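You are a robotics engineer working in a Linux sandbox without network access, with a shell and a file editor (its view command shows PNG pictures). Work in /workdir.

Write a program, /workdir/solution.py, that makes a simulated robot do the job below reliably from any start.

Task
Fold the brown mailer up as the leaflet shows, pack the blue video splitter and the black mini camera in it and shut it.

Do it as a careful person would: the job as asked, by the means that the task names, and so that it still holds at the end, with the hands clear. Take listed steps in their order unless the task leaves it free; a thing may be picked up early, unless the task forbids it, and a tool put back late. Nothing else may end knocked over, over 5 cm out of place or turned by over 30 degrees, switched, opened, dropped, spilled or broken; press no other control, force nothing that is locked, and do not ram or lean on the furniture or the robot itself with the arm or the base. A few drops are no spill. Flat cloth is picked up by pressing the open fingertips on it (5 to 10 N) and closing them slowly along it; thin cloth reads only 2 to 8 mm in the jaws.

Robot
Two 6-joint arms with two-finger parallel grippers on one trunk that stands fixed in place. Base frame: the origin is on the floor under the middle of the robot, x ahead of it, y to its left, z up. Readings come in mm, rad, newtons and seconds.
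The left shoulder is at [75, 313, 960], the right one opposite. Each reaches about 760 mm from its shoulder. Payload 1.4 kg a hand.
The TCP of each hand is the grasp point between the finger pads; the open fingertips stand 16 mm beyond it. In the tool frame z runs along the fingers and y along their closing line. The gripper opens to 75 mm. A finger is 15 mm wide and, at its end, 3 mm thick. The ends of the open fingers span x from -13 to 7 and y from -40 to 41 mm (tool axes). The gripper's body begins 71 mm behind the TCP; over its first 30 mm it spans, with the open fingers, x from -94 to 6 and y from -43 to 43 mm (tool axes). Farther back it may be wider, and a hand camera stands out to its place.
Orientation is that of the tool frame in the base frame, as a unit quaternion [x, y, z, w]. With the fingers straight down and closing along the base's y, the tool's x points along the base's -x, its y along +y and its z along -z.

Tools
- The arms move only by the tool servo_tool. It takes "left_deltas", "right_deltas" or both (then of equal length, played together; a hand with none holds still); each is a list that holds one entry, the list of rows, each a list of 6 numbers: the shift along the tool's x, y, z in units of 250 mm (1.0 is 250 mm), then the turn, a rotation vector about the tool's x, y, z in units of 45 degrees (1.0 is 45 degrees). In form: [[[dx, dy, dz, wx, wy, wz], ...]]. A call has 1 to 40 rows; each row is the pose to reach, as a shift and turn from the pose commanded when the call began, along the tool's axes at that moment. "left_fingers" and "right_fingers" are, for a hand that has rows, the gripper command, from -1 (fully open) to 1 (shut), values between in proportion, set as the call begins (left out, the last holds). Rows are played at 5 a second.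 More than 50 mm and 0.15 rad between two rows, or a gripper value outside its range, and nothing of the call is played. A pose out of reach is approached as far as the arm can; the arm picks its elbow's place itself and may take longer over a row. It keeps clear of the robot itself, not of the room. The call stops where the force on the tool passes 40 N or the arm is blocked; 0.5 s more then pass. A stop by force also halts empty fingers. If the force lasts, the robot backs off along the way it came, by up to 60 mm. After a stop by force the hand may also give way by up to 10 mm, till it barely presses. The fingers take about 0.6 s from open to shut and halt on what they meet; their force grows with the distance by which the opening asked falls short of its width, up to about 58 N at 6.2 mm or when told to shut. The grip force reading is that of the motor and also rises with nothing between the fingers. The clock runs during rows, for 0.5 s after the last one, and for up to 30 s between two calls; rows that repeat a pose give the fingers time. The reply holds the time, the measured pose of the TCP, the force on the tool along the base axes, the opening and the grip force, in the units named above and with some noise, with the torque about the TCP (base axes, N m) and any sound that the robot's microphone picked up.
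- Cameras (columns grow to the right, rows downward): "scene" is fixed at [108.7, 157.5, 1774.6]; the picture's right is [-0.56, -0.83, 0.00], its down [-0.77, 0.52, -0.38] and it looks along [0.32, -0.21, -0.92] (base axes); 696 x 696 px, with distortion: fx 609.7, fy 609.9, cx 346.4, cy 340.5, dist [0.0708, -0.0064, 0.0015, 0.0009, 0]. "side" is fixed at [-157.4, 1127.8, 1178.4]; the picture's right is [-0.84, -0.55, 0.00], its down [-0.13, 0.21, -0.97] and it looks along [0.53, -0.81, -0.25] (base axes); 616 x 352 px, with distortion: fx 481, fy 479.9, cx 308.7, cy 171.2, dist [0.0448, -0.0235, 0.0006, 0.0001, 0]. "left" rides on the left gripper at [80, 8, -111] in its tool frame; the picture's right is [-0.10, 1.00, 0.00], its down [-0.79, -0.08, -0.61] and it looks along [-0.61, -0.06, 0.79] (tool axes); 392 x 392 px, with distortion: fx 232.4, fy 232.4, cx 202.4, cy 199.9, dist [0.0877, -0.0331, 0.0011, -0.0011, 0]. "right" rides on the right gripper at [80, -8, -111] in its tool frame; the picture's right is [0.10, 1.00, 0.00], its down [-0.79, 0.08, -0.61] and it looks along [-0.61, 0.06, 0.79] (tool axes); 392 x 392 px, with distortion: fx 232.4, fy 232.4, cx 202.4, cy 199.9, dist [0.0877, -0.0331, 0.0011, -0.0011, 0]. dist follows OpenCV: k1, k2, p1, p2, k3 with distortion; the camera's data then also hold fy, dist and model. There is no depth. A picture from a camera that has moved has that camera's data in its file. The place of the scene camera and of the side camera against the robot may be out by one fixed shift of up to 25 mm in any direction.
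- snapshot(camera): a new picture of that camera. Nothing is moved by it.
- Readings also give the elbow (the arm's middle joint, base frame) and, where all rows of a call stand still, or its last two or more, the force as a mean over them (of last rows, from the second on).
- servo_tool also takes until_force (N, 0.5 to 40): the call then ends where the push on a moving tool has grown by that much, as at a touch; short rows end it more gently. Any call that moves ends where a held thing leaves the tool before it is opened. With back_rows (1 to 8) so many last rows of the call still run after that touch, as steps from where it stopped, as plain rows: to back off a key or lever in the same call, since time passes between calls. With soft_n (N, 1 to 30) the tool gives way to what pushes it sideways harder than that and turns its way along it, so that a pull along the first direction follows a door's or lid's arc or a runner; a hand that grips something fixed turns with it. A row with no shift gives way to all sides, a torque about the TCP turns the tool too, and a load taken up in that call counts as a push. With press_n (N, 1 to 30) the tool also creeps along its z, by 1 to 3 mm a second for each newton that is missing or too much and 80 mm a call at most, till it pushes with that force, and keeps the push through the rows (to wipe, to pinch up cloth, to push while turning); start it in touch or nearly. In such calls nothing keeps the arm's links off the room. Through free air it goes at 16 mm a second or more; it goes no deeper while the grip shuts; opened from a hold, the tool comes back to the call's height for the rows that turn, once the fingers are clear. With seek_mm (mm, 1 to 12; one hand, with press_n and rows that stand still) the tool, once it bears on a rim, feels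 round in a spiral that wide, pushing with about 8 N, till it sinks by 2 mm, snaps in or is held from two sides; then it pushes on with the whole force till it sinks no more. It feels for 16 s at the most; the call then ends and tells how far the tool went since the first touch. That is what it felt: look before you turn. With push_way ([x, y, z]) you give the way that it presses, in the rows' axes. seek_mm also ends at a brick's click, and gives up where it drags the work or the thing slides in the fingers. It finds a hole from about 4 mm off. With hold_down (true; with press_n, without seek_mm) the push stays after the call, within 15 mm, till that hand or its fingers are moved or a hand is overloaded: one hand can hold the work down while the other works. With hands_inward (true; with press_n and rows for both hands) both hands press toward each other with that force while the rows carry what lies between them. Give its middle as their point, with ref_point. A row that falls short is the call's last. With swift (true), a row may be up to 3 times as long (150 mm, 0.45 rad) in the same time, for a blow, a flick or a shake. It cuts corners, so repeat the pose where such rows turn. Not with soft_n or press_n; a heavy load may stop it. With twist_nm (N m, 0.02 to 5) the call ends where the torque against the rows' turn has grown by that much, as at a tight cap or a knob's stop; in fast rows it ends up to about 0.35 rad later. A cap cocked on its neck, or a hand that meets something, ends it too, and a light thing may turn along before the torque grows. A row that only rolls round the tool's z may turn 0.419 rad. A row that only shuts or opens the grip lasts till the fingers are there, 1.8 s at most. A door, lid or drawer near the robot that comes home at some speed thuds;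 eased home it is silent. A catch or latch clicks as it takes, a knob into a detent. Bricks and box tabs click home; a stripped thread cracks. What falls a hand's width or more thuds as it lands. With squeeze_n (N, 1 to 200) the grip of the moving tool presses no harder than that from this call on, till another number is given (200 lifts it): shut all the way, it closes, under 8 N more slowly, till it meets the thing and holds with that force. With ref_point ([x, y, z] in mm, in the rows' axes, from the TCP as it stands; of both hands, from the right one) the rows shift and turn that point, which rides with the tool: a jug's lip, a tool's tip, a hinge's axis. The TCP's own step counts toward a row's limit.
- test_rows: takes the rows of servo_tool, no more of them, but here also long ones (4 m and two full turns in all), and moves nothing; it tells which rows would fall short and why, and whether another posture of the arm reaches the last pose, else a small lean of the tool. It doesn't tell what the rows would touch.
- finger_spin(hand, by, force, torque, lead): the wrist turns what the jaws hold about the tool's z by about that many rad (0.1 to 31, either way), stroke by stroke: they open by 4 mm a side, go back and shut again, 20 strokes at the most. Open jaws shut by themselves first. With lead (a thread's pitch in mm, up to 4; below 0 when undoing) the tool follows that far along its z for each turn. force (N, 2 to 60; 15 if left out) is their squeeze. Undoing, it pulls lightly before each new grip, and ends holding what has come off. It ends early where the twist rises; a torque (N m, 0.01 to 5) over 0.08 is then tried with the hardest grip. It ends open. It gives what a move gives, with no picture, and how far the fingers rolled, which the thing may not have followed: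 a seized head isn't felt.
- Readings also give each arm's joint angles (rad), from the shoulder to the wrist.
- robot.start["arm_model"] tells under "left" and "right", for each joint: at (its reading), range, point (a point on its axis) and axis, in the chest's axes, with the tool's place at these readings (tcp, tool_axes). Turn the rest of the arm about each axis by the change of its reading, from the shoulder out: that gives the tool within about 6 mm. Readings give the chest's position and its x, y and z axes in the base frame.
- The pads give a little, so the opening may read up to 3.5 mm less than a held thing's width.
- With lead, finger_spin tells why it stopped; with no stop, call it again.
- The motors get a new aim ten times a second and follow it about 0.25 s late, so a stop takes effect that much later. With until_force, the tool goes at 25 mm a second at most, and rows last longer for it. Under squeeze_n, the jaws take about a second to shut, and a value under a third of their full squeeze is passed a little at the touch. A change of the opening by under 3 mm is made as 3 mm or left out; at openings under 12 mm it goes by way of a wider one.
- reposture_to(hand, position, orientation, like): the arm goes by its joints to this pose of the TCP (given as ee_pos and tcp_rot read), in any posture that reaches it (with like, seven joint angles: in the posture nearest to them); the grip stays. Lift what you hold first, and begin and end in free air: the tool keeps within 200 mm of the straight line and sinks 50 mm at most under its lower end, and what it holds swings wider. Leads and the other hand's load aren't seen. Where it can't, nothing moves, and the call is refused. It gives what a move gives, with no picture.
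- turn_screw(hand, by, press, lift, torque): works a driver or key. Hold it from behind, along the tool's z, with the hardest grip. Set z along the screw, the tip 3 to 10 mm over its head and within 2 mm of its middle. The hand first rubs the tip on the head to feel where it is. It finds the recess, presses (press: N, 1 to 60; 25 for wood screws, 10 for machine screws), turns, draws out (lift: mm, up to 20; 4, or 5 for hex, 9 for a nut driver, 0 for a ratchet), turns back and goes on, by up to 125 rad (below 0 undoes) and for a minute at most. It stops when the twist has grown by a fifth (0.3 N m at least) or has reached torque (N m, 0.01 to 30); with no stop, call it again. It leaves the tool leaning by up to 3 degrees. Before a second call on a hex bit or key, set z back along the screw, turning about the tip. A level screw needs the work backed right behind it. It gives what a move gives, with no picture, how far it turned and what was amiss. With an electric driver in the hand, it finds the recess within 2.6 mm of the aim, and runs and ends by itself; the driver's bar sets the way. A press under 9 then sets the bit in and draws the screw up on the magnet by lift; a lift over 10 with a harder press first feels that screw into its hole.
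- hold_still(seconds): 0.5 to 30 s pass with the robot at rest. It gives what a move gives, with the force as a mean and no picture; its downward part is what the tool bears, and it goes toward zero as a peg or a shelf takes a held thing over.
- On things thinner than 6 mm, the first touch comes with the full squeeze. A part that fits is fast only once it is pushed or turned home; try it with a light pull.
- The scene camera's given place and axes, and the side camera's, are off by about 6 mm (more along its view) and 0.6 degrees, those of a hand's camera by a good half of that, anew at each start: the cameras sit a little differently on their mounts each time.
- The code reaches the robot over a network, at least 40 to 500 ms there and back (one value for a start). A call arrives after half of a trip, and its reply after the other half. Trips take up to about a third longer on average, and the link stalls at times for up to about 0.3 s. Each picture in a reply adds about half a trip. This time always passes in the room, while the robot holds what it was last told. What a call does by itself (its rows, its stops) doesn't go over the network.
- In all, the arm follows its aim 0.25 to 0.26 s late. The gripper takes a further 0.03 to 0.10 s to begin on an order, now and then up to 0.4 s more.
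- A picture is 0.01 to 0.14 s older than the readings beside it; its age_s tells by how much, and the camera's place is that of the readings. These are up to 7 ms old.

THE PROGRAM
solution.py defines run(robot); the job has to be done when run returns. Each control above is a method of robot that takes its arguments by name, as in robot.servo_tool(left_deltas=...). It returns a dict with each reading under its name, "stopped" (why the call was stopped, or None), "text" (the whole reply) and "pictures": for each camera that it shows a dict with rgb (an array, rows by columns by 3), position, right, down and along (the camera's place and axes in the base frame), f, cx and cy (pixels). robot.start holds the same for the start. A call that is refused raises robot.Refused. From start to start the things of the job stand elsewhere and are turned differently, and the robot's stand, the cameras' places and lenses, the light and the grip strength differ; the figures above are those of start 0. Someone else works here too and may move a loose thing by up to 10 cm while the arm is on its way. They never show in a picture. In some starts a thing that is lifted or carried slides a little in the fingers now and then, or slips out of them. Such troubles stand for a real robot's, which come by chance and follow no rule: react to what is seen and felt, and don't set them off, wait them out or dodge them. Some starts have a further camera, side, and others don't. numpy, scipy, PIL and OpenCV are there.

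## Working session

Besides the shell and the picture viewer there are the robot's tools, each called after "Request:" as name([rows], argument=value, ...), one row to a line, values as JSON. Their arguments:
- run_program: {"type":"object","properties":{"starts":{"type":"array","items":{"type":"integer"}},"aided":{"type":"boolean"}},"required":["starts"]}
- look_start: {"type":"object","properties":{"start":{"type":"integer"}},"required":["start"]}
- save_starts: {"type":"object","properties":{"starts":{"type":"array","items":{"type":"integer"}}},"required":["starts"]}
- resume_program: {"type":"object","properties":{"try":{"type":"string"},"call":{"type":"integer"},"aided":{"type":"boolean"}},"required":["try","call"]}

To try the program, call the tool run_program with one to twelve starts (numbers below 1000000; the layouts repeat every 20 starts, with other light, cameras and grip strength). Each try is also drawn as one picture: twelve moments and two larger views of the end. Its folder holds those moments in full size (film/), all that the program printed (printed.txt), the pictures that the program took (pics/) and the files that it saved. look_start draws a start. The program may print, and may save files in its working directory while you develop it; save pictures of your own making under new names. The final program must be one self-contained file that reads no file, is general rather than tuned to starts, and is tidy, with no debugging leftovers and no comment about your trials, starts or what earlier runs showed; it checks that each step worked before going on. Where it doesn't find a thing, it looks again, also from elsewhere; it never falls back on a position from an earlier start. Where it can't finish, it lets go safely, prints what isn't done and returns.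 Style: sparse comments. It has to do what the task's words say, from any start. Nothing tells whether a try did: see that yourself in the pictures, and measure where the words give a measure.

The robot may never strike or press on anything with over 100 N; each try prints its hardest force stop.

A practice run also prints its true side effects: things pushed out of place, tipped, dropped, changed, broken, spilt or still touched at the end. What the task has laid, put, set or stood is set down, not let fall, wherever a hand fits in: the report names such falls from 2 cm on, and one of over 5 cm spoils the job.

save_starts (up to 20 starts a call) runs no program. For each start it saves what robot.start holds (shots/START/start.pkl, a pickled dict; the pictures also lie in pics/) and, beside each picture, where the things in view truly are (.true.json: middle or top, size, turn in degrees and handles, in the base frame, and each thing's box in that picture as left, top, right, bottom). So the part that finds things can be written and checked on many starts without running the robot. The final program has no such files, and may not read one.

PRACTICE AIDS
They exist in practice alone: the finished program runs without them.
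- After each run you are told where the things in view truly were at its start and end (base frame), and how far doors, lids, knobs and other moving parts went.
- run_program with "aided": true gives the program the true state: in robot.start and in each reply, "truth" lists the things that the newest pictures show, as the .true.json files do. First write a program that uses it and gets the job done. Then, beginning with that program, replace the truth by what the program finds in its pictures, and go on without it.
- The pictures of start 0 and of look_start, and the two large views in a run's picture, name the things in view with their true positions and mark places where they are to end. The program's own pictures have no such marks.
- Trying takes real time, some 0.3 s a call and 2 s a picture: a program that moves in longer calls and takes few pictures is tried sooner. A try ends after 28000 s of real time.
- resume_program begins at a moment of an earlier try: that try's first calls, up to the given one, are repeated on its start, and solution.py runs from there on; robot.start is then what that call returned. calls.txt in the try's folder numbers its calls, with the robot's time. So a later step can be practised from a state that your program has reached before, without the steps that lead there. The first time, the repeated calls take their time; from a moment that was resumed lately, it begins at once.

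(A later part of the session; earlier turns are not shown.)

```bash
cd /workdir/dev && cat p3_base.py p4_fold.py
```

```text
# ---------------------------------------------------------------- looking and moving in the mailer's frame

SIDE = {'left': -1, 'right': 1}
OTHER = {'left': 'right', 'right': 'left'}
NONE = np.zeros(3)


def stance(h, yaw=0, front=0, out=0):
    """Hand orientation in the mailer's frame: camera turned outward, hand leaning to the front and outward."""
    s = SIDE[h]
    return ry(s * out) @ rx(front) @ rz(s * yaw - 90) @ np.diag([1., -1, -1])


def spoke(way, angle):
    return way * np.cos(np.radians(angle)) + Z * np.sin(np.radians(angle))


class Worker:
    def __init__(self, robot):
        self.body, self.belief = Body(robot), Belief()
        self.arm = self.body.arm

    def world(self, p, O, f=NONE, *own):
        origin, turn = self.belief.frame()
        return (origin + turn @ np.array(p, float), turn @ O, (np.reshape(f, (-1, 3)) @ turn.T).ravel(), *own)

    def local(self, p):
        origin, turn = self.belief.frame()
        return (p - origin) @ turn

    def tip(self, h):
        return self.local(self.arm[h].tip)

    def aim(self, h):
        return self.local(self.arm[h].aim[0]), self.belief.frame()[1].T @ self.arm[h].aim[1]

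    def go(self, ways, jaws=None, **options):
        return self.body.move({h: [self.world(*w) for w in way] for h, way in ways.items()}, jaws, **options)

    def lean(self, h, points, yaw=0, out=0, least=0):
        """The least lean to the front at which the hand reaches all these points."""
        margin = lambda front: min(ik(h, *self.world(p, stance(h, yaw, front, out))[:2])[1] for p in points)
        leans = range(least, 56, 4)
        return next((a for a in leans if margin(a) > .12), max(leans, key=margin))

    def up(self, h, z=100):
        p, O = self.aim(h)
        return [((p[0], p[1], max(z, p[2])), O)]

    def see(self, name, shift=0, turn=0, view=None):
        """Takes a picture and fits the mailer to it, allowing for this much shift and turn."""
        belief = self.belief
        view = view or View(self.body.look(name))
        q = self.arm[name].q if name in HANDS else None
        if name in HANDS:
            self.arm[name].anchor()
            belief.reset(slice(ERRORS[name].stop - 6, ERRORS[name].stop), 0, SLACK)
        belief.stir(min(shift, 6) + .5, min(turn, 3) + .3)
        good = lambda fit: len(fit[2]) > max(40, .6 * len(fit[3]))
        fit = belief.match(view, name, q, belief.x)
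        if not good(fit) or shift > 6:
            kept, spread = belief.x, belief.P.copy()
            belief.stir(8, 3)
            for guess in belief.sweep(view, name, q, max(shift, 40), max(turn, 14)):
                belief.x = guess
                fit = max(fit, belief.match(view, name, q, guess), key=lambda f: len(f[2]) - 8 * (f is not fit))
            belief.x, belief.P = kept, spread
        self.last = (view, name, q, fit)
        if good(fit):
            belief.x, belief.P = fit[:2]
            for h in HANDS:
                self.arm[h].correct(belief.x[ERRORS[h]])
        return good(fit)

    def check(self, h):
        """Looks from a hand before it touches the mailer, which must be about where it was."""
        before = self.belief.x[POSE].copy()
        if not (self.see(h, 3, 1) or self.see('scene', 110, 25)) or np.abs((self.belief.x[POSE] - before) * (1, 1, 2)).max() > 25:
            raise Upset

    def measure(self, name, panel, low, high):
        """The angle of a fold that may lie anywhere in this range."""
        belief, view = self.belief, View(self.body.look(name))
        self.see(name, 5, 2, view)
        q = self.arm[name].q if name in HANDS else None
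        angle, self.lead = belief.scan(view, name, q, belief.x, panel, np.arange(low, high + 1, 3.))
        belief.expect({panel: angle}, 3)
        if not self.see(name, view=view) and name in HANDS:
            self.see('scene', 110, 25)
            return self.measure('scene', panel, low, high)
        return belief.fold(panel)

    def survey(self):
        spot = lambda x, y: (vec(x, y, 1000), DOWN, NONE)
        self.body.move({h: [spot(min(arm.tip[0], 250), arm.tip[1])] for h, arm in self.arm.items()}, {h: 75 for h in HANDS})
        for camera, y in (('scene', 290), ('scene', 400), ('left', 170), ('right', 170)):
            self.body.move({h: [spot(235, y * SIGN[h])] for h in HANDS})
            self.belief.reset(POSE, (370, 0, -90), vec(30, 30, 5))
            if self.see(camera, 180, 60):
                break
        else:
            raise Failed('the mailer was not found')
        view = View(self.body.look('scene'))
        self.edge = view.table_end(*self.belief.camera(view, 'scene', None, self.belief.x)) or self.belief.x[1] - 300
        for h in HANDS:
            s = SIDE[h]
            self.body.move({h: [spot(250, 200 * SIGN[h])]})
            O = stance(h, 0, self.lean(h, [(85 * s, 15, 150)]), 0)
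            self.go({h: [((85 * s, 15, 150), O)]}, rest=1)
            view = View(self.body.look(h))
            self.belief.gauge(view, h, self.arm[h].q, self.arm[h].width)
            if not self.see(h, view=view):
                self.see('scene', 110, 25)
            if h == 'left':
                self.go({h: [((-150, 30, 150), stance(h, 0, 10, 5))]})
        return True

    def rise(self, *hands, z=110):
        low = [h for h in hands if self.aim(h)[0][2] < z - 30]
        if low:
            self.go({h: self.up(h, z) for h in low})

    def back_off(self, *hands):
        """Takes the load off these hands, frees what they pinch and draws them back."""
        for h in hands:
            self.arm[h].halt()
        loose = {h: max(self.arm[h].width + 8, 30) for h in hands if self.arm[h].width > 1 and not self.holds(h)}
        self.go({h: [self.aim(h)] for h in hands}, loose, rest=3)
        self.go({h: [(self.aim(h)[0] - 30 * self.aim(h)[1][:, 2], self.aim(h)[1])] for h in hands}, step=20)
        self.go({h: [(self.up(h, 120)[0][0] + 20 * Z, self.aim(h)[1])] for h in hands}, step=25, rest=1)

    def insist(self, what, step, *hands, tries=4):
        """Repeats a step until it reports success."""
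        upset = False
        for _ in range(tries):
            try:
                if upset:
                    self.back_off(*hands)
                upset = False
                if step():
                    return
            except Upset:
                upset = True
        raise Failed(what)

    def holds(self, h):
        return 15 < self.arm[h].width < 56 and self.arm[h].grip > 15

    def pinch(self, h, least=1):
        self.go({}, {h: 0}, rest=3)
        if not least < self.arm[h].width < least + 8:
            self.go({}, {h: 40}, rest=2)
            raise Upset

    def pressing(self, u, v, O, force):
        return [((u, v, 100), O), ((u, v, 22), O), ((u, v, 6), O, NONE, 8), ((u, v, 3), O, -force * Z, 8)]


# ---------------------------------------------------------------- folding

class Folder(Worker):
    def pry(self, h, hinge, way, length, O, force, lift, upto):
        """Lands an open finger beside a flat panel, leans its pad on the edge and raises it by friction."""
        outer = 16 * O[:, 1] * np.sign(O[:, 1] @ way)
        pad = lambda p, f=NONE, *own: (p - outer, O, np.r_[f, np.cross(outer, f)], *own)
        hinge = hinge * (1, 1, 0)
        spot = hinge + way * (length + 6)
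        self.go({h: [pad(spot + 35 * Z), pad(spot + 10 * Z, NONE, 15)]}, {h: 32}, rest=1)
        self.check(h)
        self.go({h: [pad(spot + 2 * Z, NONE, 5), pad(spot, -2 * Z, 5)]})
        hinge[2] = (self.tip(h) + outer)[2]
        for k in range(3):
            self.go({h: [pad(hinge + way * (length - 2), -(3 + k) * way - (2 - .5 * k) * Z, 3)]})
            reach = (self.tip(h) + outer - hinge) @ way
            if reach < length:
                break
        row = lambda a, share=1: pad(hinge + spoke(way, a) * (reach - 1), -force * spoke(way, a) + spoke(way, a + 90) * lift * share)
        start = np.degrees(15 / length)
        self.go({h: [pad(hinge + way * (reach - 1), -force * way - 2 * Z)] * 2 + [row(start * k, k) for k in (.25, .5, .75, 1)]})
        if np.linalg.norm(self.tip(h) + outer - hinge) > reach - 14:
            self.go({h: [row(a) for a in np.linspace(start, upto, 7)[1:]]}, step=10, rest=1)
        end = self.tip(h) + outer
        self.go({h: [pad(end - 4 * Z + 6 * way), pad(end + 20 * way), pad(end + 22 * way + 16 * Z)]}, step=12)

    def lift(self, h, hinge, way, length, O, force, lift, angles, width):
        """Leans a pad on the edge of a panel that stands a little off the table, and raises it further."""
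        outer = width / 2 * O[:, 1] * np.sign(O[:, 1] @ way)
        depth = min(length * spoke(way, angles[0])[2] - 3, 16)
        pad = lambda a, gap, f=NONE: (hinge + length * spoke(way, a) - depth * (Z + way * abs(O[2, 1])) + gap * way - outer,
                                      O, np.r_[f, np.cross(outer, f)])
        row = lambda a, share: pad(a, -1, -force * spoke(way, a) + spoke(way, a + 90) * lift * share)
        self.go({h: [(pad(angles[0], 14)[0] + 40 * Z, O), pad(angles[0], 14)]}, {h: width}, step=25)
        self.go({h: [pad(angles[0], 0), row(angles[0], 0)] + [row(a, 1) for a in np.linspace(*angles, 9)[1:]]}, step=10, rest=2)
        p = self.tip(h)
        self.go({h: [(p + 8 * way - 6 * Z, O), (p + 34 * way - 6 * Z, O), (p + 36 * way + 20 * Z, O)]}, step=15)

    def arc(self, hinge, way, length, angles, O, push, overlap=13):
        """Carries a raised panel round its crease: by its edge while it rises, by its face from there on."""
        def row(a):
            p = length * spoke(way, a) - overlap * Z + 4 * way if a < 90 else (length - overlap) * spoke(way, a) + 4 * spoke(way, a - 90)
            along = max(a + 90, 150)
            return np.maximum(hinge + p, (-999, -999, 6)), O(a), push * spoke(way, along) / np.sin(np.radians(along - a))
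        return [row(a) for a in angles]

    def back_ear(self, h):
        s, o, name = SIDE[h], OTHER[h], h + ' back ear'
        hinge, way = vec(105 * s, 82, CARD / 2), s * U
        front = self.lean(h, [(172 * s, 82, 90), (65 * s, 82, 90)], out=10, least=4)
        O = lambda a: stance(h, 0, front, np.interp(a, (90, 150), (15, 5)))
        hold = stance(o, 15, self.lean(o, [(-62 * s, 40, 100)], 15, 14), 14)
        pressing = self.pressing(-62 * s, 40, hold, 18)
        holding = np.linalg.norm(self.aim(o)[0] - pressing[-1][0]) < 12
        self.go({h: self.up(h) + [((150 * s, 82, 90), O(0))], o: pressing[-1:] if holding else self.up(o) * 3 + pressing}, {h: 0, o: 0})
        if self.belief.fold(name) < 14:
            self.pry(h, hinge, way, 54, O(0), 4.5, 1.8, 60)
            self.belief.expect({name: 24}, 10)
        a = self.measure(h, name, 0, 100)
        if a >= 14:
            rows = self.arc(hinge, way, 54, np.linspace(a, 170, 10), O, 2)
            start = rows[0][0] + 16 * way
            self.go({h: [(start + 30 * Z, O(a)), (start, O(a))] + rows + [((65 * s, 82, 7), O(170), -4 * Z)]}, {h: 0}, step=20, rest=4)
            self.go({h: self.arc(hinge, way, 54, (150, 125, 100, 80), O, 0) + [((128 * s, 82, 85), O(0))]}, step=25)
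            self.belief.expect({name: 92}, 6)
            return self.measure(h, name, 0, 120) > 76

    def ear_pose(self, h, wall, front):
        """The hand on a back ear, with the back wall at this angle."""
        O = stance(h, 0, front)
        return vec(105 * SIDE[h], 59, 1.5) + 52 * spoke(V, 46 + wall) + 10 * O[:, 2], O

    def ear_lean(self, h, wall):
        return self.lean(h, [self.ear_pose(h, wall, 0)[0] + Z * z for z in (0, 70)], least=int(max(wall - 60, -12)))

    def take_ear(self, h):
        lean = self.ear_lean(h, self.belief.fold('back'))
        off = lambda d: (self.ear_pose(h, self.belief.fold('back'), lean)[0] - d * stance(h, 0, lean)[:, 2], stance(h, 0, lean))

        def take():
            self.rise(h)
            self.go({h: self.up(h, 110) + [off(80), off(42)]}, {h: 45}, rest=1)
            self.check(h)
            self.go({h: [off(0)]}, step=20)
            self.pinch(h)
            return True
        self.insist('the back wall was not raised', take, h)
        return lean

    def leave_ear(self, h):
        p, O = self.aim(h)
        self.go({h: [(p, O)]}, {h: 35}, rest=2)
        self.go({h: [(p - 40 * O[:, 2] + 10 * Z, O), (p - 50 * O[:, 2] + 35 * Z, rx(6) @ O)]})

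    def raise_back(self, lean, goal=None):
        """Both hands turn the back wall upright by its ears, stroke by stroke, and carry the mailer to the goal."""
        wall, start = self.belief.fold('back'), self.belief.x[POSE].copy()
        pose = lambda h, more=0: self.ear_pose(h, wall + more, lean[h] + more)
        while True:
            gain, ways = min(92 - wall, 58 - max(lean.values())), {h: [] for h in HANDS}
            for k in np.linspace(.125, 1, 8):
                if goal is not None:
                    self.belief.x[POSE] = start + (goal - start) * np.clip((k - .25) / .75, 0, 1)
                for h in HANDS:
                    ways[h].append(self.world(*pose(h, gain * min(1, k * 1.15)), -2.5 * Z))
            self.body.move(ways, step=25, rest=2)
            wall, goal, lean = wall + gain, None, {h: a + gain for h, a in lean.items()}
            self.belief.expect({'back': wall}, 4)
            if wall > 89:
                return lean
            for h in HANDS:
                self.go({h: [pose(h)]}, {h: 24}, rest=1)
                lean[h] = self.ear_lean(h, wall)
                self.go({h: [pose(h)]})
                self.go({}, {h: 0}, rest=3)

    def rock(self, way, edge, beyond, force, angle):
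        """Both hands tilt the mailer over an edge of its base, so that the table bends the panel beyond that edge."""
        held, pivot = {h: self.aim(h) for h in HANDS}, edge * way

        def row(h, a, share):
            R, f = ex(np.cross(Z, way) * np.radians(a)), -force * share * Z
            p = pivot + R @ (held[h][0] - pivot)
            return p - (1.2 * way + abs(way[0]) * V) * a, R @ held[h][1], np.r_[f, np.cross((beyond * way - (p - pivot) * np.abs(way)), f)]
        angles = np.linspace(0, angle, 8)
        self.go({h: [row(h, a, min(a / 12, 1)) for a in angles] for h in HANDS}, rest=6)
        self.go({h: [row(h, a, .5) for a in angles[-2::-1]] for h in HANDS})

    def station(self):
        """Where both hands reach all round the mailer."""
        return vec(392, max(np.interp(self.edge, (-372, -222), (-15, 100)), self.edge + 322), -90)

    def square_up(self):
        lean = self.raise_back({h: self.take_ear(h) for h in HANDS}, self.station())
        self.rock(-V, 59, 38, 3.5, 40)
        self.leave_ear('right')
        self.go({'left': [self.ear_pose('left', 92 - less, lean['left'] - less) for less in (12, 24, 34)]})
        self.belief.expect({'back': 58, 'front': 15}, 4)
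        self.see('right', 12, 4) or self.see('scene', 60, 15)
        hold = stance('right', 90, 0, 25)
        self.go({'right': self.up('right', 120) + [((85, 10, 120), hold)] + self.pressing(52, 33, hold, 24)}, {'right': 31})
        self.leave_ear('left')
        self.belief.expect({'back': 43}, 6)
        return self.measure('left', 'back', 0, 70) > 25

    def front_wall(self):
        h, hinge = 'left', vec(-62, -59, CARD / 2)
        low = stance(h, 90, 14, 5)
        aside = [((-120, -50, 110), stance(h, 60, 6, 15))] if self.aim(h)[0][1] > -40 else []
        self.go({h: self.up(h, 110) + aside + [((-62, -115, 80), low)]}, {h: 40}, rest=1)
        a = self.measure(h, 'front', 0, 90)
        if a < 24:
            self.lift(h, hinge, -V, 68, low, 4.5, 4, (a, 72), 40)
            self.belief.expect({'front': 30}, 10)
            a = self.measure(h, 'front', 0, 60)
        if a > 18:
            O = lambda a: stance(h, 90, np.interp(a, (25, 60, 90, 150), (10, 14, 14, 5)), np.interp(a, (20, 90), (10, 25)))
            rows = self.arc(hinge, -V, 68, np.linspace(a, 170, 12), O, 4.5)
            start = rows[0][0] - 14 * V
            self.go({h: [(start + 30 * Z, O(a)), (start, O(a))] + rows + [((-62, -8, 7), O(170), -8 * Z)]}, {h: 0}, step=20, rest=5)
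            self.go({h: self.arc(hinge, -V, 68, (150, 125, 100, 80), O, 0) + [((-72, -85, 105), O(80))]}, step=25)
            self.belief.expect({'front': 92}, 6)
            return self.measure(h, 'front', 0, 120) > 76

    def pinch_front(self, h):
        O = stance(h, 90, 0, 25)
        grip = lambda z: (vec(72 * SIDE[h], -59, 1.5) + 40 * spoke(-V, self.belief.fold('front')) + z * Z, O)
        self.go({h: self.up(h, 110) + [grip(68), grip(42)]}, {h: 50}, rest=1)
        self.check(h)
        self.go({h: [grip(0)]}, step=25)
        self.pinch(h)
        self.go({h: [(*grip(0), -10 * Z)]})
        return True

    def leave_front(self, h):
        p, O = self.aim(h)
        self.go({h: [(p, O)]})
        self.go({}, {h: 45}, rest=1)
        self.go({h: [(p + 70 * Z, O)]})

    def front_ear(self, h):
        s, name, O = SIDE[h], h + ' front ear', stance(h, 10, 8, 10)
        at = lambda out, back, z=44: ((s * (105 + out), -59 + back, z), O)
        self.rise(h)
        self.go({h: self.up(h, 115) + [at(38, -42, 115), at(38, -42, 80)]}, {h: 0})
        self.check(h)
        path = [at(38, -42), at(38, -15), at(30, 10), at(15, 27), at(0, 32), at(-20, 28), at(-34, 18)]
        self.go({h: path + [(*at(-39, 8), -3 * V)]}, step=20, rest=5)
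        self.go({h: path[:3:-1] + [at(16, 32), at(22, 28, 110)]}, step=25)
        self.belief.expect({name: 92}, 6)
        return self.measure(h, name, 0, 120) > 76

    def front_ears(self):
        for h in HANDS:
            self.insist('the front wall was not held', lambda: self.pinch_front(h), h)
            if h == 'right':
                self.leave_front('left')
            self.insist('a front ear is not folded', lambda: self.front_ear(OTHER[h]), OTHER[h])
        return True

    def hold_back_wall(self):
        lean = {'left': self.take_ear('left')}
        self.leave_front('right')
        lean['right'] = self.take_ear('right')
        self.raise_back(lean)
        for h in HANDS:
            self.rock(SIDE[h] * U, 108.5, 30, 2, 38)
            self.belief.expect({h + ' outer': 14}, 4)
        self.go({'right': [(*self.aim('right'), -14 * Z)]})
        self.leave_ear('left')
        return True

    def side_wall(self, h):
        s, v = SIDE[h], -12
        way, foot = s * U, vec(108.5 * s, v, CARD / 2)
        O = lambda a: stance(h, 0, np.interp(a, (20, 60), (8, 25)), 12)
        self.go({h: self.up(h, 120) + [((200 * s, v - 10, 110), O(60)), ((215 * s, v - 10, 100), O(0))]}, {h: 60}, rest=1)
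        a = self.measure(h, h + ' outer', 0, 60)
        if a < 20:
            self.lift(h, foot, way, 141, O(0), 2.2, 1.2, (a, 68), 60)
            self.belief.expect({h + ' outer': 30}, 6)
            self.belief.expect({h + ' top': 2, h + ' inner': 2}, 4)
            a = self.measure(h, h + ' outer', 0, 60)
        if a < 15:
            return False
        rows = self.arc(foot, way, 141, np.linspace(a, 92, 8), O, 1.2, 17)
        start = rows[0][0] + 14 * way
        self.go({h: [(start + 30 * Z, O(a)), (start, O(a))] + rows}, {h: 0}, step=22)
        O, clicks = stance(h, 0, 25, 0), self.body.clicks
        inner = lambda u, z, width, f=NONE: (vec((u + width / 2) * s, v, z), O, f)
        self.go({h: [inner(92, 110, 0, -2 * way), inner(82, 98, 0, -2 * way - Z)]}, step=12)
        self.go({h: [inner(78, 95, 60, -2 * way - Z)]}, {h: 60}, step=12, rest=1)
        self.go({h: [inner(77, 74, 60, -way - 4 * Z), inner(72, 55, 60, -4 * Z), inner(70, 38, 60, -3 * Z)]}, step=12)
        v, O = 34, stance(h, 0, 47, 0)
        self.go({h: [inner(80, 33, 42, -Z)]}, {h: 42}, step=12, rest=1)
        self.go({h: [inner(105, 31, 0)]}, {h: 0}, step=8, rest=3)
        self.go({}, {h: 0}, rest=1, squeeze_n=6)
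        for rows in ([inner(105, 26, 0, -12 * Z), inner(105, 18, 0, -16 * Z)], [inner(105, 16, 0, -24 * Z)]):
            if self.body.clicks < clicks + 2:
                self.go({h: rows}, step=3, rest=3)
        self.go({h: [(self.tip(h) + 4 * Z, O)]})
        self.go({h: [inner(105, 32, 0)]}, {h: 30}, squeeze_n=200, rest=1)
        self.go({h: [self.side_pose(h, 0)]}, step=20)
        self.belief.expect({h + name: 90 for name in (' outer', ' top', ' inner', ' front ear', ' back ear')}, 2)
        return self.body.clicks >= clicks + 2

    def side_pose(self, h, back):
        O = stance(h, 0, 42)
        return vec(105 * SIDE[h], -8, 50) - back * O[:, 2], O

    def side_walls(self):
        self.insist('the left wall is not locked', lambda: self.side_wall('left'), 'left', tries=2)
        self.pinch('left', 5)
        self.go({'left': [(*self.side_pose('left', 0), -10 * Z)]})
        self.leave_ear('right')
        self.insist('the right wall is not locked', lambda: self.side_wall('right'), 'right', tries=2)
        self.go({'left': [self.side_pose('left', 0)]})
        self.go({}, {'left': 30}, rest=1)
        self.go({h: [self.side_pose(h, 90)] for h in HANDS})
        self.belief.expect({'back': 90, 'front': 90}, 1)
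        self.folded = True
        self.park(*HANDS)
        return True
```

```bash
cd /workdir/dev && cat p5_pack.py p6_lid.py p7_job.py
```

```text
# ---------------------------------------------------------------- packing

Thing = namedtuple('Thing', 'name hand size berth pitch')
SPLITTER = Thing('the video splitter', 'right', (83, 44, 20), 26, 35)
CAMERA = Thing('the mini camera', 'left', (40, 40, 16), -61, 20)
CUBE = np.array(np.meshgrid(*[(-.5, .5)] * 3)).reshape(3, -1).T


def blobs(view, seeds):
    """Each seed grown to where its colour is halfway to that of its surroundings: hull, colour, and its contrast."""
    square = lambda n: np.ones((n, n), np.uint8)
    seeds = cv2.morphologyEx(cv2.morphologyEx(seeds.astype(np.uint8), cv2.MORPH_CLOSE, square(3)), cv2.MORPH_OPEN, square(3))
    count, label, stats, _ = cv2.connectedComponentsWithStats(seeds)
    for k in range(1, count):
        if 60 < stats[k, 4] < 20000:
            seed = (label == k).astype(np.uint8)
            near = cv2.dilate(seed, square(9))
            colour, around = np.median(view.rgb[seed > 0], 0), np.median(view.rgb[cv2.dilate(near, square(7)) > near], 0)
            share = (view.rgb - around) @ (colour - around) / (np.sum((colour - around) ** 2) + 1)
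            grown = cv2.morphologyEx((share > .5).astype(np.uint8) * near, cv2.MORPH_OPEN, square(3)) | seed
            contour = max(cv2.findContours(grown, cv2.RETR_EXTERNAL, cv2.CHAIN_APPROX_NONE)[0], key=cv2.contourArea)
            hull = cv2.convexHull(contour).astype(np.float32)
            if cv2.contourArea(contour) > .6 * cv2.contourArea(hull):
                yield hull + .6 * np.sign(hull - hull.mean(0)), colour, around.mean() / (colour.mean() + 1)


def find(view, eye, axes, thing, floor=TABLE):
    """Place and turn of the blob that fits the thing's outline best, or None."""
    size, z = np.array(thing.size), floor + thing.size[2] / 2
    top = view.rgb.max(2)
    if thing is SPLITTER:
        seeds = [view.warm < level for level in (-.55, -.3, -.05)]
    else:
        seeds = [(top < level * np.percentile(top, 85)) & (view.warm < .5) for level in (.25, .4, .56)]
    outline = lambda x: cv2.convexHull(view.project(CUBE * size @ rz(x[2]).T + (x[0], x[1], z), eye, axes).astype(np.float32))
    best = (.65, None)
    for hull, colour, contrast in (blob for seed in seeds for blob in blobs(view, seed)):
        area, moments = cv2.contourArea(hull), cv2.moments(hull)
        x, y, _ = view.ground(vec(moments['m10'], moments['m01']) / moments['m00'], z, eye, axes)
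        if not (200 < x < 780 and abs(y) < 520 and .45 < area / cv2.contourArea(outline((x, y, 0))) < 1.7):
            continue
        blue = colour[2] > 1.3 * colour[0] + 4
        if blue != (thing is SPLITTER) or not blue and contrast < 1.6:
            continue

        def misfit(pose):
            shape = outline(pose)
            both = cv2.intersectConvexConvex(shape, hull)[0]
            return 1 - both / (area + cv2.contourArea(shape) - both)
        guess = min((vec(x, y, a) for a in range(0, 180, 10)), key=misfit)
        fit = minimize(misfit, guess, method='Nelder-Mead',
                       options={'initial_simplex': guess + np.eye(4, 3) * 4, 'xatol': .2, 'fatol': .002})
        best = max(best, (1 - fit.fun, fit.x), key=lambda b: b[0])
    find.score = best[0]
    return best[1]


def grasp(azimuth, pitch=0, roll=0):
    """Hand orientation with its camera toward this azimuth, leaning that way by pitch and sideways by roll."""
    return rz(azimuth + 180) @ rx(roll) @ ry(-pitch) @ DOWN


HAND = vec((7, 40, -25, 3), (7, -40, -25, 3), (-42, 44, -45, 3), (-42, -44, -45, 3), (0, 44, -95, 8), (0, -44, -95, 8),
           (-88, 44, -95, 8), (-88, -44, -95, 8), (50, 0, -135, 12), (97, 0, -135, 22))
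OPEN_BOX = vec(((-110, -61, 0), (110, 61, 72)), ((-158, 52, 70), (158, 68, 185)), ((-95, 52, 185), (95, 68, 247)))


def distance(points, boxes):
    return np.linalg.norm(np.maximum(0, np.maximum(boxes[:, :1] - points, points - boxes[:, 1:])), axis=2).min(0)


class Packer(Folder):
    folded = False

    def room(self, h, tip, R):
        """Least distance of the arm from the furniture and the mailer, or its shortfall in reach, in mm."""
        q = ik(h, tip, R)[0]
        (_, _, elbow, knuckle, wrist, _), axes = fk(h, q)[2:]
        points = np.r_[tip + HAND[:, :3] @ R.T, [wrist, wrist + 62 * SIGN[h] * axes[4]], np.linspace(knuckle, elbow, 6)]
        solid = vec(((-300, -900, 0), (163, 900, 855)), ((330, -2000, 0), (900, self.edge - 18, 955)), ((0, -900, 0), (900, 900, 725)))
        gap = distance(points, solid)
        if self.folded:
            gap = np.minimum(gap, distance(self.local(points), OPEN_BOX))
        q = q - self.arm[h].offset
        return min((gap - np.r_[HAND[:, 3], 35, 38, [42] * 6]).min(), 200 * np.r_[q - LOW, HIGH - q].min(), 100 * (q[2] - .55))

    def route(self, h, tip, R, jaws=None):
        """Takes a hand to this pose, straight or by way of a point beside the mailer."""
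        start, s = self.arm[h].aim[:2], SIDE[h]

        def least(way):
            return min(self.room(h, *between(a, b, k)) for a, b in zip([start] + way, way) for k in np.linspace(.125, 1, 8))
        ways = [[(tip, R)]] + [[self.world((u * s, v, z), stance(h, yaw, 10))[:2], (tip, R)]
                               for z in (125, 270) for u, v in ((235, -10), (245, 60), (200, -30)) for yaw in (40, 0, 80)]
        enough = min(self.room(h, tip, R) - 3, 12)
        way = next((way for way in ways if least(way) > enough), None) or max(ways, key=least)
        self.body.move({h: [(*pose, NONE) for pose in way]}, jaws and {h: jaws}, rest=1)

    def park(self, *hands):
        for h in hands:
            self.rise(h, z=125)
            self.route(h, vec(240, 290 * SIGN[h], 990), DOWN, 75)

    def spot(self, name, thing, floor=TABLE):
        view = View(self.body.look(name))
        q = self.arm[name].q if name in HANDS else None
        return find(view, *self.belief.camera(view, name, q, self.belief.x), thing, floor)

    def locate(self, thing):
        h = thing.hand
        place = self.spot('scene', thing)
        if place is None:
            self.park(*HANDS)
            place = self.spot('scene', thing)
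        for u, v, front in ((220, 60, 35), (220, -10, 0), (110, -10, 0)):
            if place is None:
                self.route(h, *self.world((u * SIDE[h], v, 270), stance(h, 0, front))[:2], 75)
                place = self.spot(h, thing)
        if place is None:
            raise Failed(thing.name + ' was not found')
        return place

    def grip_pose(self, place, R, jaws):
        z = 1.5 + jaws / 2 * abs(R[2, 1]) + 7 * abs(R[2, 0])
        return vec(place[0], place[1], TABLE + z) + (7 * R[:, 2] + 3 * R[:, 0]) * (1, 1, 0)

    def choose_grip(self, thing, place):
        """The most upright grasp that has room: azimuth, pitch and roll."""
        h, options = thing.hand, []
        for azimuth in place[2] + np.arange(0, 360, 180 if thing is SPLITTER else 90):
            for pitch in range(5, 41, 5):
                for roll in (0, 6, -6, 12, -12, 18, -18) if thing is SPLITTER else (0,):
                    R = grasp(azimuth, pitch, roll)
                    tip = self.grip_pose(place, R, 62)
                    room = min(self.room(h, tip - back * R[:, 2], R) for back in (0, 65))
                    options.append((pitch + 2.5 * abs(roll) + 4 * max(16 - room, 0), (azimuth, pitch, roll)))
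        return min(options)[1]

    def pick(self, thing):
        """Takes the thing from the table, and notes where it sits in the hand."""
        h, place = thing.hand, self.locate(thing)
        for _ in range(4):
            azimuth, pitch, roll = self.choose_grip(thing, place)
            R, jaws = grasp(azimuth, pitch, roll), 64 if roll else 75
            self.route(h, self.grip_pose(place, R, jaws) - 65 * R[:, 2], R, jaws)
            seen = self.spot(h, thing)
            if seen is None:
                self.park(h)
                return False
            turn, place, off = (seen[2] - azimuth + 45) % 90 - 45, seen, np.linalg.norm((seen - place)[:2])
            if off < 25 and abs(turn) < 12:
                break
        R = grasp(azimuth + turn, pitch, roll)
        tip = self.grip_pose(place, R, jaws)
        self.body.move({h: [(tip - 35 * R[:, 2], R, NONE, 15), (tip - 6 * R[:, 2], R, NONE, 10), (tip, R, -Z, 4)]}, rest=2)
        self.go({}, {h: 0}, rest=3)
        self.pitch, self.held = pitch, self.arm[h].R.T @ (vec(place[0], place[1], TABLE) - self.arm[h].tip) * (1, 0, 1)
        self.body.move({h: [(tip + 8 * Z - 12 * R[:, 2], R, NONE, 10), (tip - 65 * R[:, 2], R, NONE)]}, step=25)
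        if not self.holds(h):
            self.park(h)
        return self.holds(h)

    def put(self, h, foot, O):
        """Sets the held thing down with its foot at this place of the mailer's frame; False if it was lost on the way."""
        tip = foot - O @ self.held + 22 * abs(O[2, 1]) * Z
        above = lambda z: (tip + z * (Z - 1.3 * abs(O[2, 1]) * V), O)
        self.route(h, *self.world(*above(104))[:2])
        if self.holds(h) and foot[2]:
            self.check(h)
            self.go({h: [above(96)]})
        if self.holds(h):
            self.go({h: [above(16), (*above(2), NONE, 6), (tip, O, -3 * Z)]}, step=16, rest=2)
        placed = self.holds(h)
        if placed:
            self.go({h: [above(3)]}, {h: self.arm[h].width + 11}, rest=3)
        self.go({h: [(*above(max(30, self.aim(h)[0][2] - tip[2])), NONE, 12), above(115)]}, step=25, rest=1)
        return placed

    def set_aside(self, h, spot, turn):
        turn = self.belief.frame()[1].T @ rz(turn)
        return self.put(h, self.local(vec(*spot[:2], TABLE)), turn @ stance(h, 25) @ ry(-self.pitch))

    def clear_way(self):
        """Moves the mini camera to where the blank neither sweeps over it nor hides it."""
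        h, start, goal = CAMERA.hand, self.belief.x[POSE].copy(), self.station()
        poses = np.linspace(start, goal, 6)
        swept = np.concatenate([PLACE[:, :2] @ rz(a)[:2, :2].T + (x, y) for x, y, a in poses])
        free = lambda p: np.linalg.norm(swept - p[:2], axis=1).min()
        spots = [goal + rz(goal[2]) @ (u, v, 0) for u, v in ((-222, 125), (-228, 150), (-245, 130), (-245, 175))]
        spot = next((p for p in spots if free(p) > 48), None)
        if not self.holds(h):
            place = self.locate(CAMERA)
            if spot is None or free(place) > 40 and np.linalg.norm((place - spot)[:2]) < 70:
                return True
            if not self.pick(CAMERA):
                return False
        self.set_aside(h, spot, goal[2])
        self.park(h)
        return False

    def packed(self, name, thing):
        place = self.spot(name, thing, TABLE + CARD)
        return place is not None and (np.abs(self.local(vec(*place[:2], TABLE))[:2]) < (95, 55)).all()

    def pack(self, thing):
        h = thing.hand
        if not self.holds(h):
            if self.packed('scene', thing):
                return True
            if not self.pick(thing):
                return False
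        if self.pitch > thing.pitch:
            self.set_aside(h, self.world((215 * SIDE[h], 0, 0), DOWN)[0], self.belief.x[2])
            self.park(h)
            return False
        self.put(h, vec(thing.berth, 18, CARD), rx(22) @ stance(h, 90, 0, self.pitch))
        done = self.packed(h, thing)
        self.park(h)
        return done


# ---------------------------------------------------------------- shutting

HINGE = vec(0, 59, 69.5)
LID, SPAN = 114.3, 68


class Closer(Packer):
    def on_wing(self, h, lid, wing, point):
        """A point given from a wing's crease (out, behind, along), and the wing's turn."""
        s = SIDE[h]
        turn = rx(lid) @ rz(-s * wing)
        return HINGE + 97 * s * U + turn @ (vec(*point) * (s, 1, 1)), turn

    def wing_pose(self, h, wing, back=0):
        p, turn = self.on_wing(h, self.belief.fold('lid'), wing, (36, 0, 72))
        O = turn @ stance(h, 90, 0, 43)
        return p - back * O[:, 2], O

    def crease_wings(self):
        rest = {h: self.belief.fold(h + ' wing') for h in HANDS}
        for h in HANDS:
            self.route(h, *self.world(*self.wing_pose(h, rest[h], 60))[:2], 50)
            self.check(h)
            self.go({h: [self.wing_pose(h, rest[h], 40), self.wing_pose(h, rest[h])]}, step=20)
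            self.pinch(h)
        self.go({h: [self.wing_pose(h, w) for w in np.linspace(rest[h], 55, 4)] for h in HANDS})
        for h in HANDS:
            self.go({h: [self.wing_pose(h, w) for w in (70, 85, 103)]}, rest=2)
            self.go({h: [self.wing_pose(h, w) for w in (80, 55)]})
        self.go({}, {h: 18 for h in HANDS}, rest=1)
        self.go({h: [self.wing_pose(h, 52, 60)] for h in HANDS})
        self.belief.expect({h + ' wing': 50 for h in HANDS}, 6)
        return min(self.measure(h, h + ' wing', 0, 80) for h in HANDS) > 38

    def flap_pose(self, lid, flap, back=0, push=0):
        O = rx(lid + flap) @ stance('left', 90, 0, 40)
        p = HINGE + rx(lid) @ (LID * Z) + rx(lid + flap) @ (-52, 0, 33)
        return p - back * O[:, 2], O, push * rx(lid) @ V

    def crease_flap(self):
        h, o = 'left', 'right'
        self.route(o, *self.world(*self.side_pose(o, 70))[:2], 45)
        self.check(o)
        self.go({o: [self.side_pose(o, 45), self.side_pose(o, 0)]}, step=20)
        self.pinch(o, 5)
        self.go({o: [(*self.side_pose(o, 0), -8 * Z)]})
        lid, flap = self.belief.fold('lid'), self.belief.fold('flap')
        self.route(h, *self.world(*self.flap_pose(lid, flap, 65))[:2], 50)
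        self.go({h: [self.flap_pose(lid, flap, 45), self.flap_pose(lid, flap)]}, step=20)
        self.pinch(h)
        rolls = (0, 20, 0, 2), (-4, 40, 0, 3), (-12, 60, 0, 4), (-20, 80, 0, 4), (-28, 100, 0, 4), (-33, 113, 0, 4)
        self.go({h: [self.flap_pose(*roll) for roll in rolls if roll[1] > flap]}, rest=2)
        self.go({h: [self.flap_pose(*angles) for angles in ((-20, 85), (-8, 62), (0, 54))], o: [self.side_pose(o, 0)]})
        self.go({}, {h: 22, o: 35}, rest=1)
        self.go({h: [self.flap_pose(0, 54, 60)], o: [self.side_pose(o, 70)]})
        self.belief.expect({'flap': 52, 'lid': 0}, 5)
        return self.measure(o, 'flap', 0, 80) > 40

    def astride_wing(self, h, lid, wing, height, behind=0, push=NONE):
        """A hand with one fingertip on the wing's outer face and the other behind the lid."""
        s, O = SIDE[h], stance(h, -42, 10, 17) @ ry(.5 * max(lid, 0))
        across = SPAN * O[:, 1] * np.sign(O[1, 1])
        depth = across[1] - behind - np.interp(lid, (0, 25), (6, 2))
        outer = vec(s * (98.5 + depth / np.tan(np.radians(wing))), -depth, height)
        return HINGE + rx(lid) @ (outer + across / 2 - 7 * O[:, 0]), rx(lid) @ O, rx(lid) @ (vec(*push) * (-s, -1, -1))

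    def tuck_wings(self):
        lid = self.belief.fold('lid')
        for h in HANDS:
            p, O, _ = self.astride_wing(h, lid, 36, 86, 9)
            self.go({h: [(p + (25 * SIDE[h], -40, 70), stance(h, 20, 15, 25)), (p + 50 * Z, O)]}, {h: SPAN})
        self.go({h: [self.astride_wing(h, lid, 36, 86, 9)] for h in HANDS}, step=15)
        for rows in (((50, 86, 9), (70, 83, 9, (1.4, 0, .5))), ((85, 80, 8, (2.4, 0, 1)), (100, 77, 7, (3.4, 0, 1.5)))):
            self.go({h: [self.astride_wing(h, lid, *row) for row in rows] for h in HANDS}, step=8, rest=1)
        for rows in (((lid, 73), (6, 70), (14, 68)), ((22, 68), (30, 69)), ((40, 72), (50, 75))):
            self.go({h: [self.astride_wing(h, a, 100, height, 0, (3.2, 1.2, 2)) for a, height in rows] for h in HANDS}, step=8, rest=1)
        away = {h: self.astride_wing(h, 50, 95, 75) for h in HANDS}
        self.go({h: [(p + (14 * SIDE[h], 6, 14), O), (p + (55 * SIDE[h], 10, 75), O)] for h, (p, O, _) in away.items()}, step=20)
        self.belief.expect({h + ' wing': 80 for h in HANDS}, 5)
        self.belief.expect({'lid': 22}, 5)
        self.see('scene', 40, 10)
        return min(self.measure(h, h + ' wing', 35, 100) for h in HANDS) > 70

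    def cage(self, lid, height, lean, forward=0, down=0):
        """The left hand with one fingertip behind the lid and the other ahead of it, over the flap."""
        return HINGE + rx(lid) @ (0, 1.5, height) - rx(lean) @ (0, 26, 0), stance('left', 90, lean, 14), vec(0, -forward, -down)

    def tuck_flap(self):
        h, lid = 'left', self.belief.fold('lid')
        p, O, _ = self.cage(lid - 3, 104, 12)
        p = p + 52 * Z
        self.go({'right': [((230, -40, 150), stance('right', 30, 10, 10))], h: [(p + (-90, -10, 5), stance(h, 60, 10, 15)), (p, O)]}, {h: 52}, rest=1)
        for rows in (((lid - 3, 104, 12, 0, 1), (lid + 3, 96, 12, 0, 2)), ((30, 86, 14, 0, 3), (38, 76, 14, 0, 4)), ((46, 68, 14, 0, 4),), ((56, 63, 14, 0, 4),),
                     ((66, 62, 12, 0, 4),), ((76, 66, 8, 0, 5),), ((88, 70, -3, 0, 8),)):
            self.go({h: [self.cage(*row) for row in rows]}, step=7, rest=1)
        p, O, _ = self.cage(88, 70, -3)
        self.go({h: [(p + (0, -4, 12), O), (p + (0, -4, 70), O)]}, step=20)
        self.belief.expect({'lid': 89, 'flap': 90, 'left wing': 89, 'right wing': 89}, 3)

    def shut(self):
        self.tuck_flap()
        self.measure('left', 'lid', 20, 95)
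        self.park(*HANDS)
        if self.measure('scene', 'lid', 20, 95) < 82:
            raise Failed('shut the lid')
        return True

    def press_lid(self):
        h, O = 'left', stance('left', 90, 10, 10)
        at = lambda lid, force=0, over=3: (HINGE + rx(lid) @ (0, over, 95), O, -force * Z)
        self.go({h: [at(90, 0, 60), at(90, 0, 20), at(90, 4), at(91, 12)]}, {h: 0}, step=12, rest=4)
        self.go({h: [at(90, 0, 15), at(90, 0, 90)]}, step=20)
        self.body.wait(3)


class Job(Closer):
    def steps(self):
        """What is achieved, how, the hands that draw back after an upset, and the number of tries."""
        return [('find the mailer', self.survey, HANDS, 2),
                ('clear the way', self.clear_way, ['left'], 6),
                ('fold the right back ear', lambda: self.back_ear('right'), HANDS, 5),
                ('fold the left back ear', lambda: self.back_ear('left'), HANDS, 5),
                ('raise the back wall', self.square_up, HANDS, 2),
                ('raise the front wall', self.front_wall, ['left'], 5),
                ('fold the front ears', self.front_ears, HANDS, 1),
                ('hold the back wall upright', self.hold_back_wall, HANDS, 1),
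                ('lock the side walls', self.side_walls, HANDS, 1),
                ('pack ' + SPLITTER.name, lambda: self.pack(SPLITTER), ['right'], 7),
                ('pack ' + CAMERA.name, lambda: self.pack(CAMERA), ['left'], 7),
                ('fold the wings', self.crease_wings, HANDS, 3),
                ('fold the flap', self.crease_flap, HANDS, 3),
                ('tuck the wings in', self.tuck_wings, HANDS, 3),
                ('shut the lid', self.shut, ['left'], 3)]

    def let_go(self):
        self.back_off(*HANDS)
        for h in HANDS:
            if self.holds(h):
                self.set_aside(h, self.world((230 * SIDE[h], 125 * (not self.folded), 0), DOWN)[0], self.belief.x[2])
        self.park(*HANDS)

    def work(self):
        steps = self.steps()
        try:
            while steps:
                what, step, hands, tries = steps[0]
                self.insist(what, step, *hands, tries=tries)
                steps.pop(0)
            print('The mailer is packed and shut.')
        except (Failed, self.body.robot.Refused) as error:
            print(f'Stopped at: {error}. Not done:', ', '.join(step[0] for step in steps))
            with suppress(Upset, self.body.robot.Refused):
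                self.let_go()


def run(robot):
    Job(robot).work()
```

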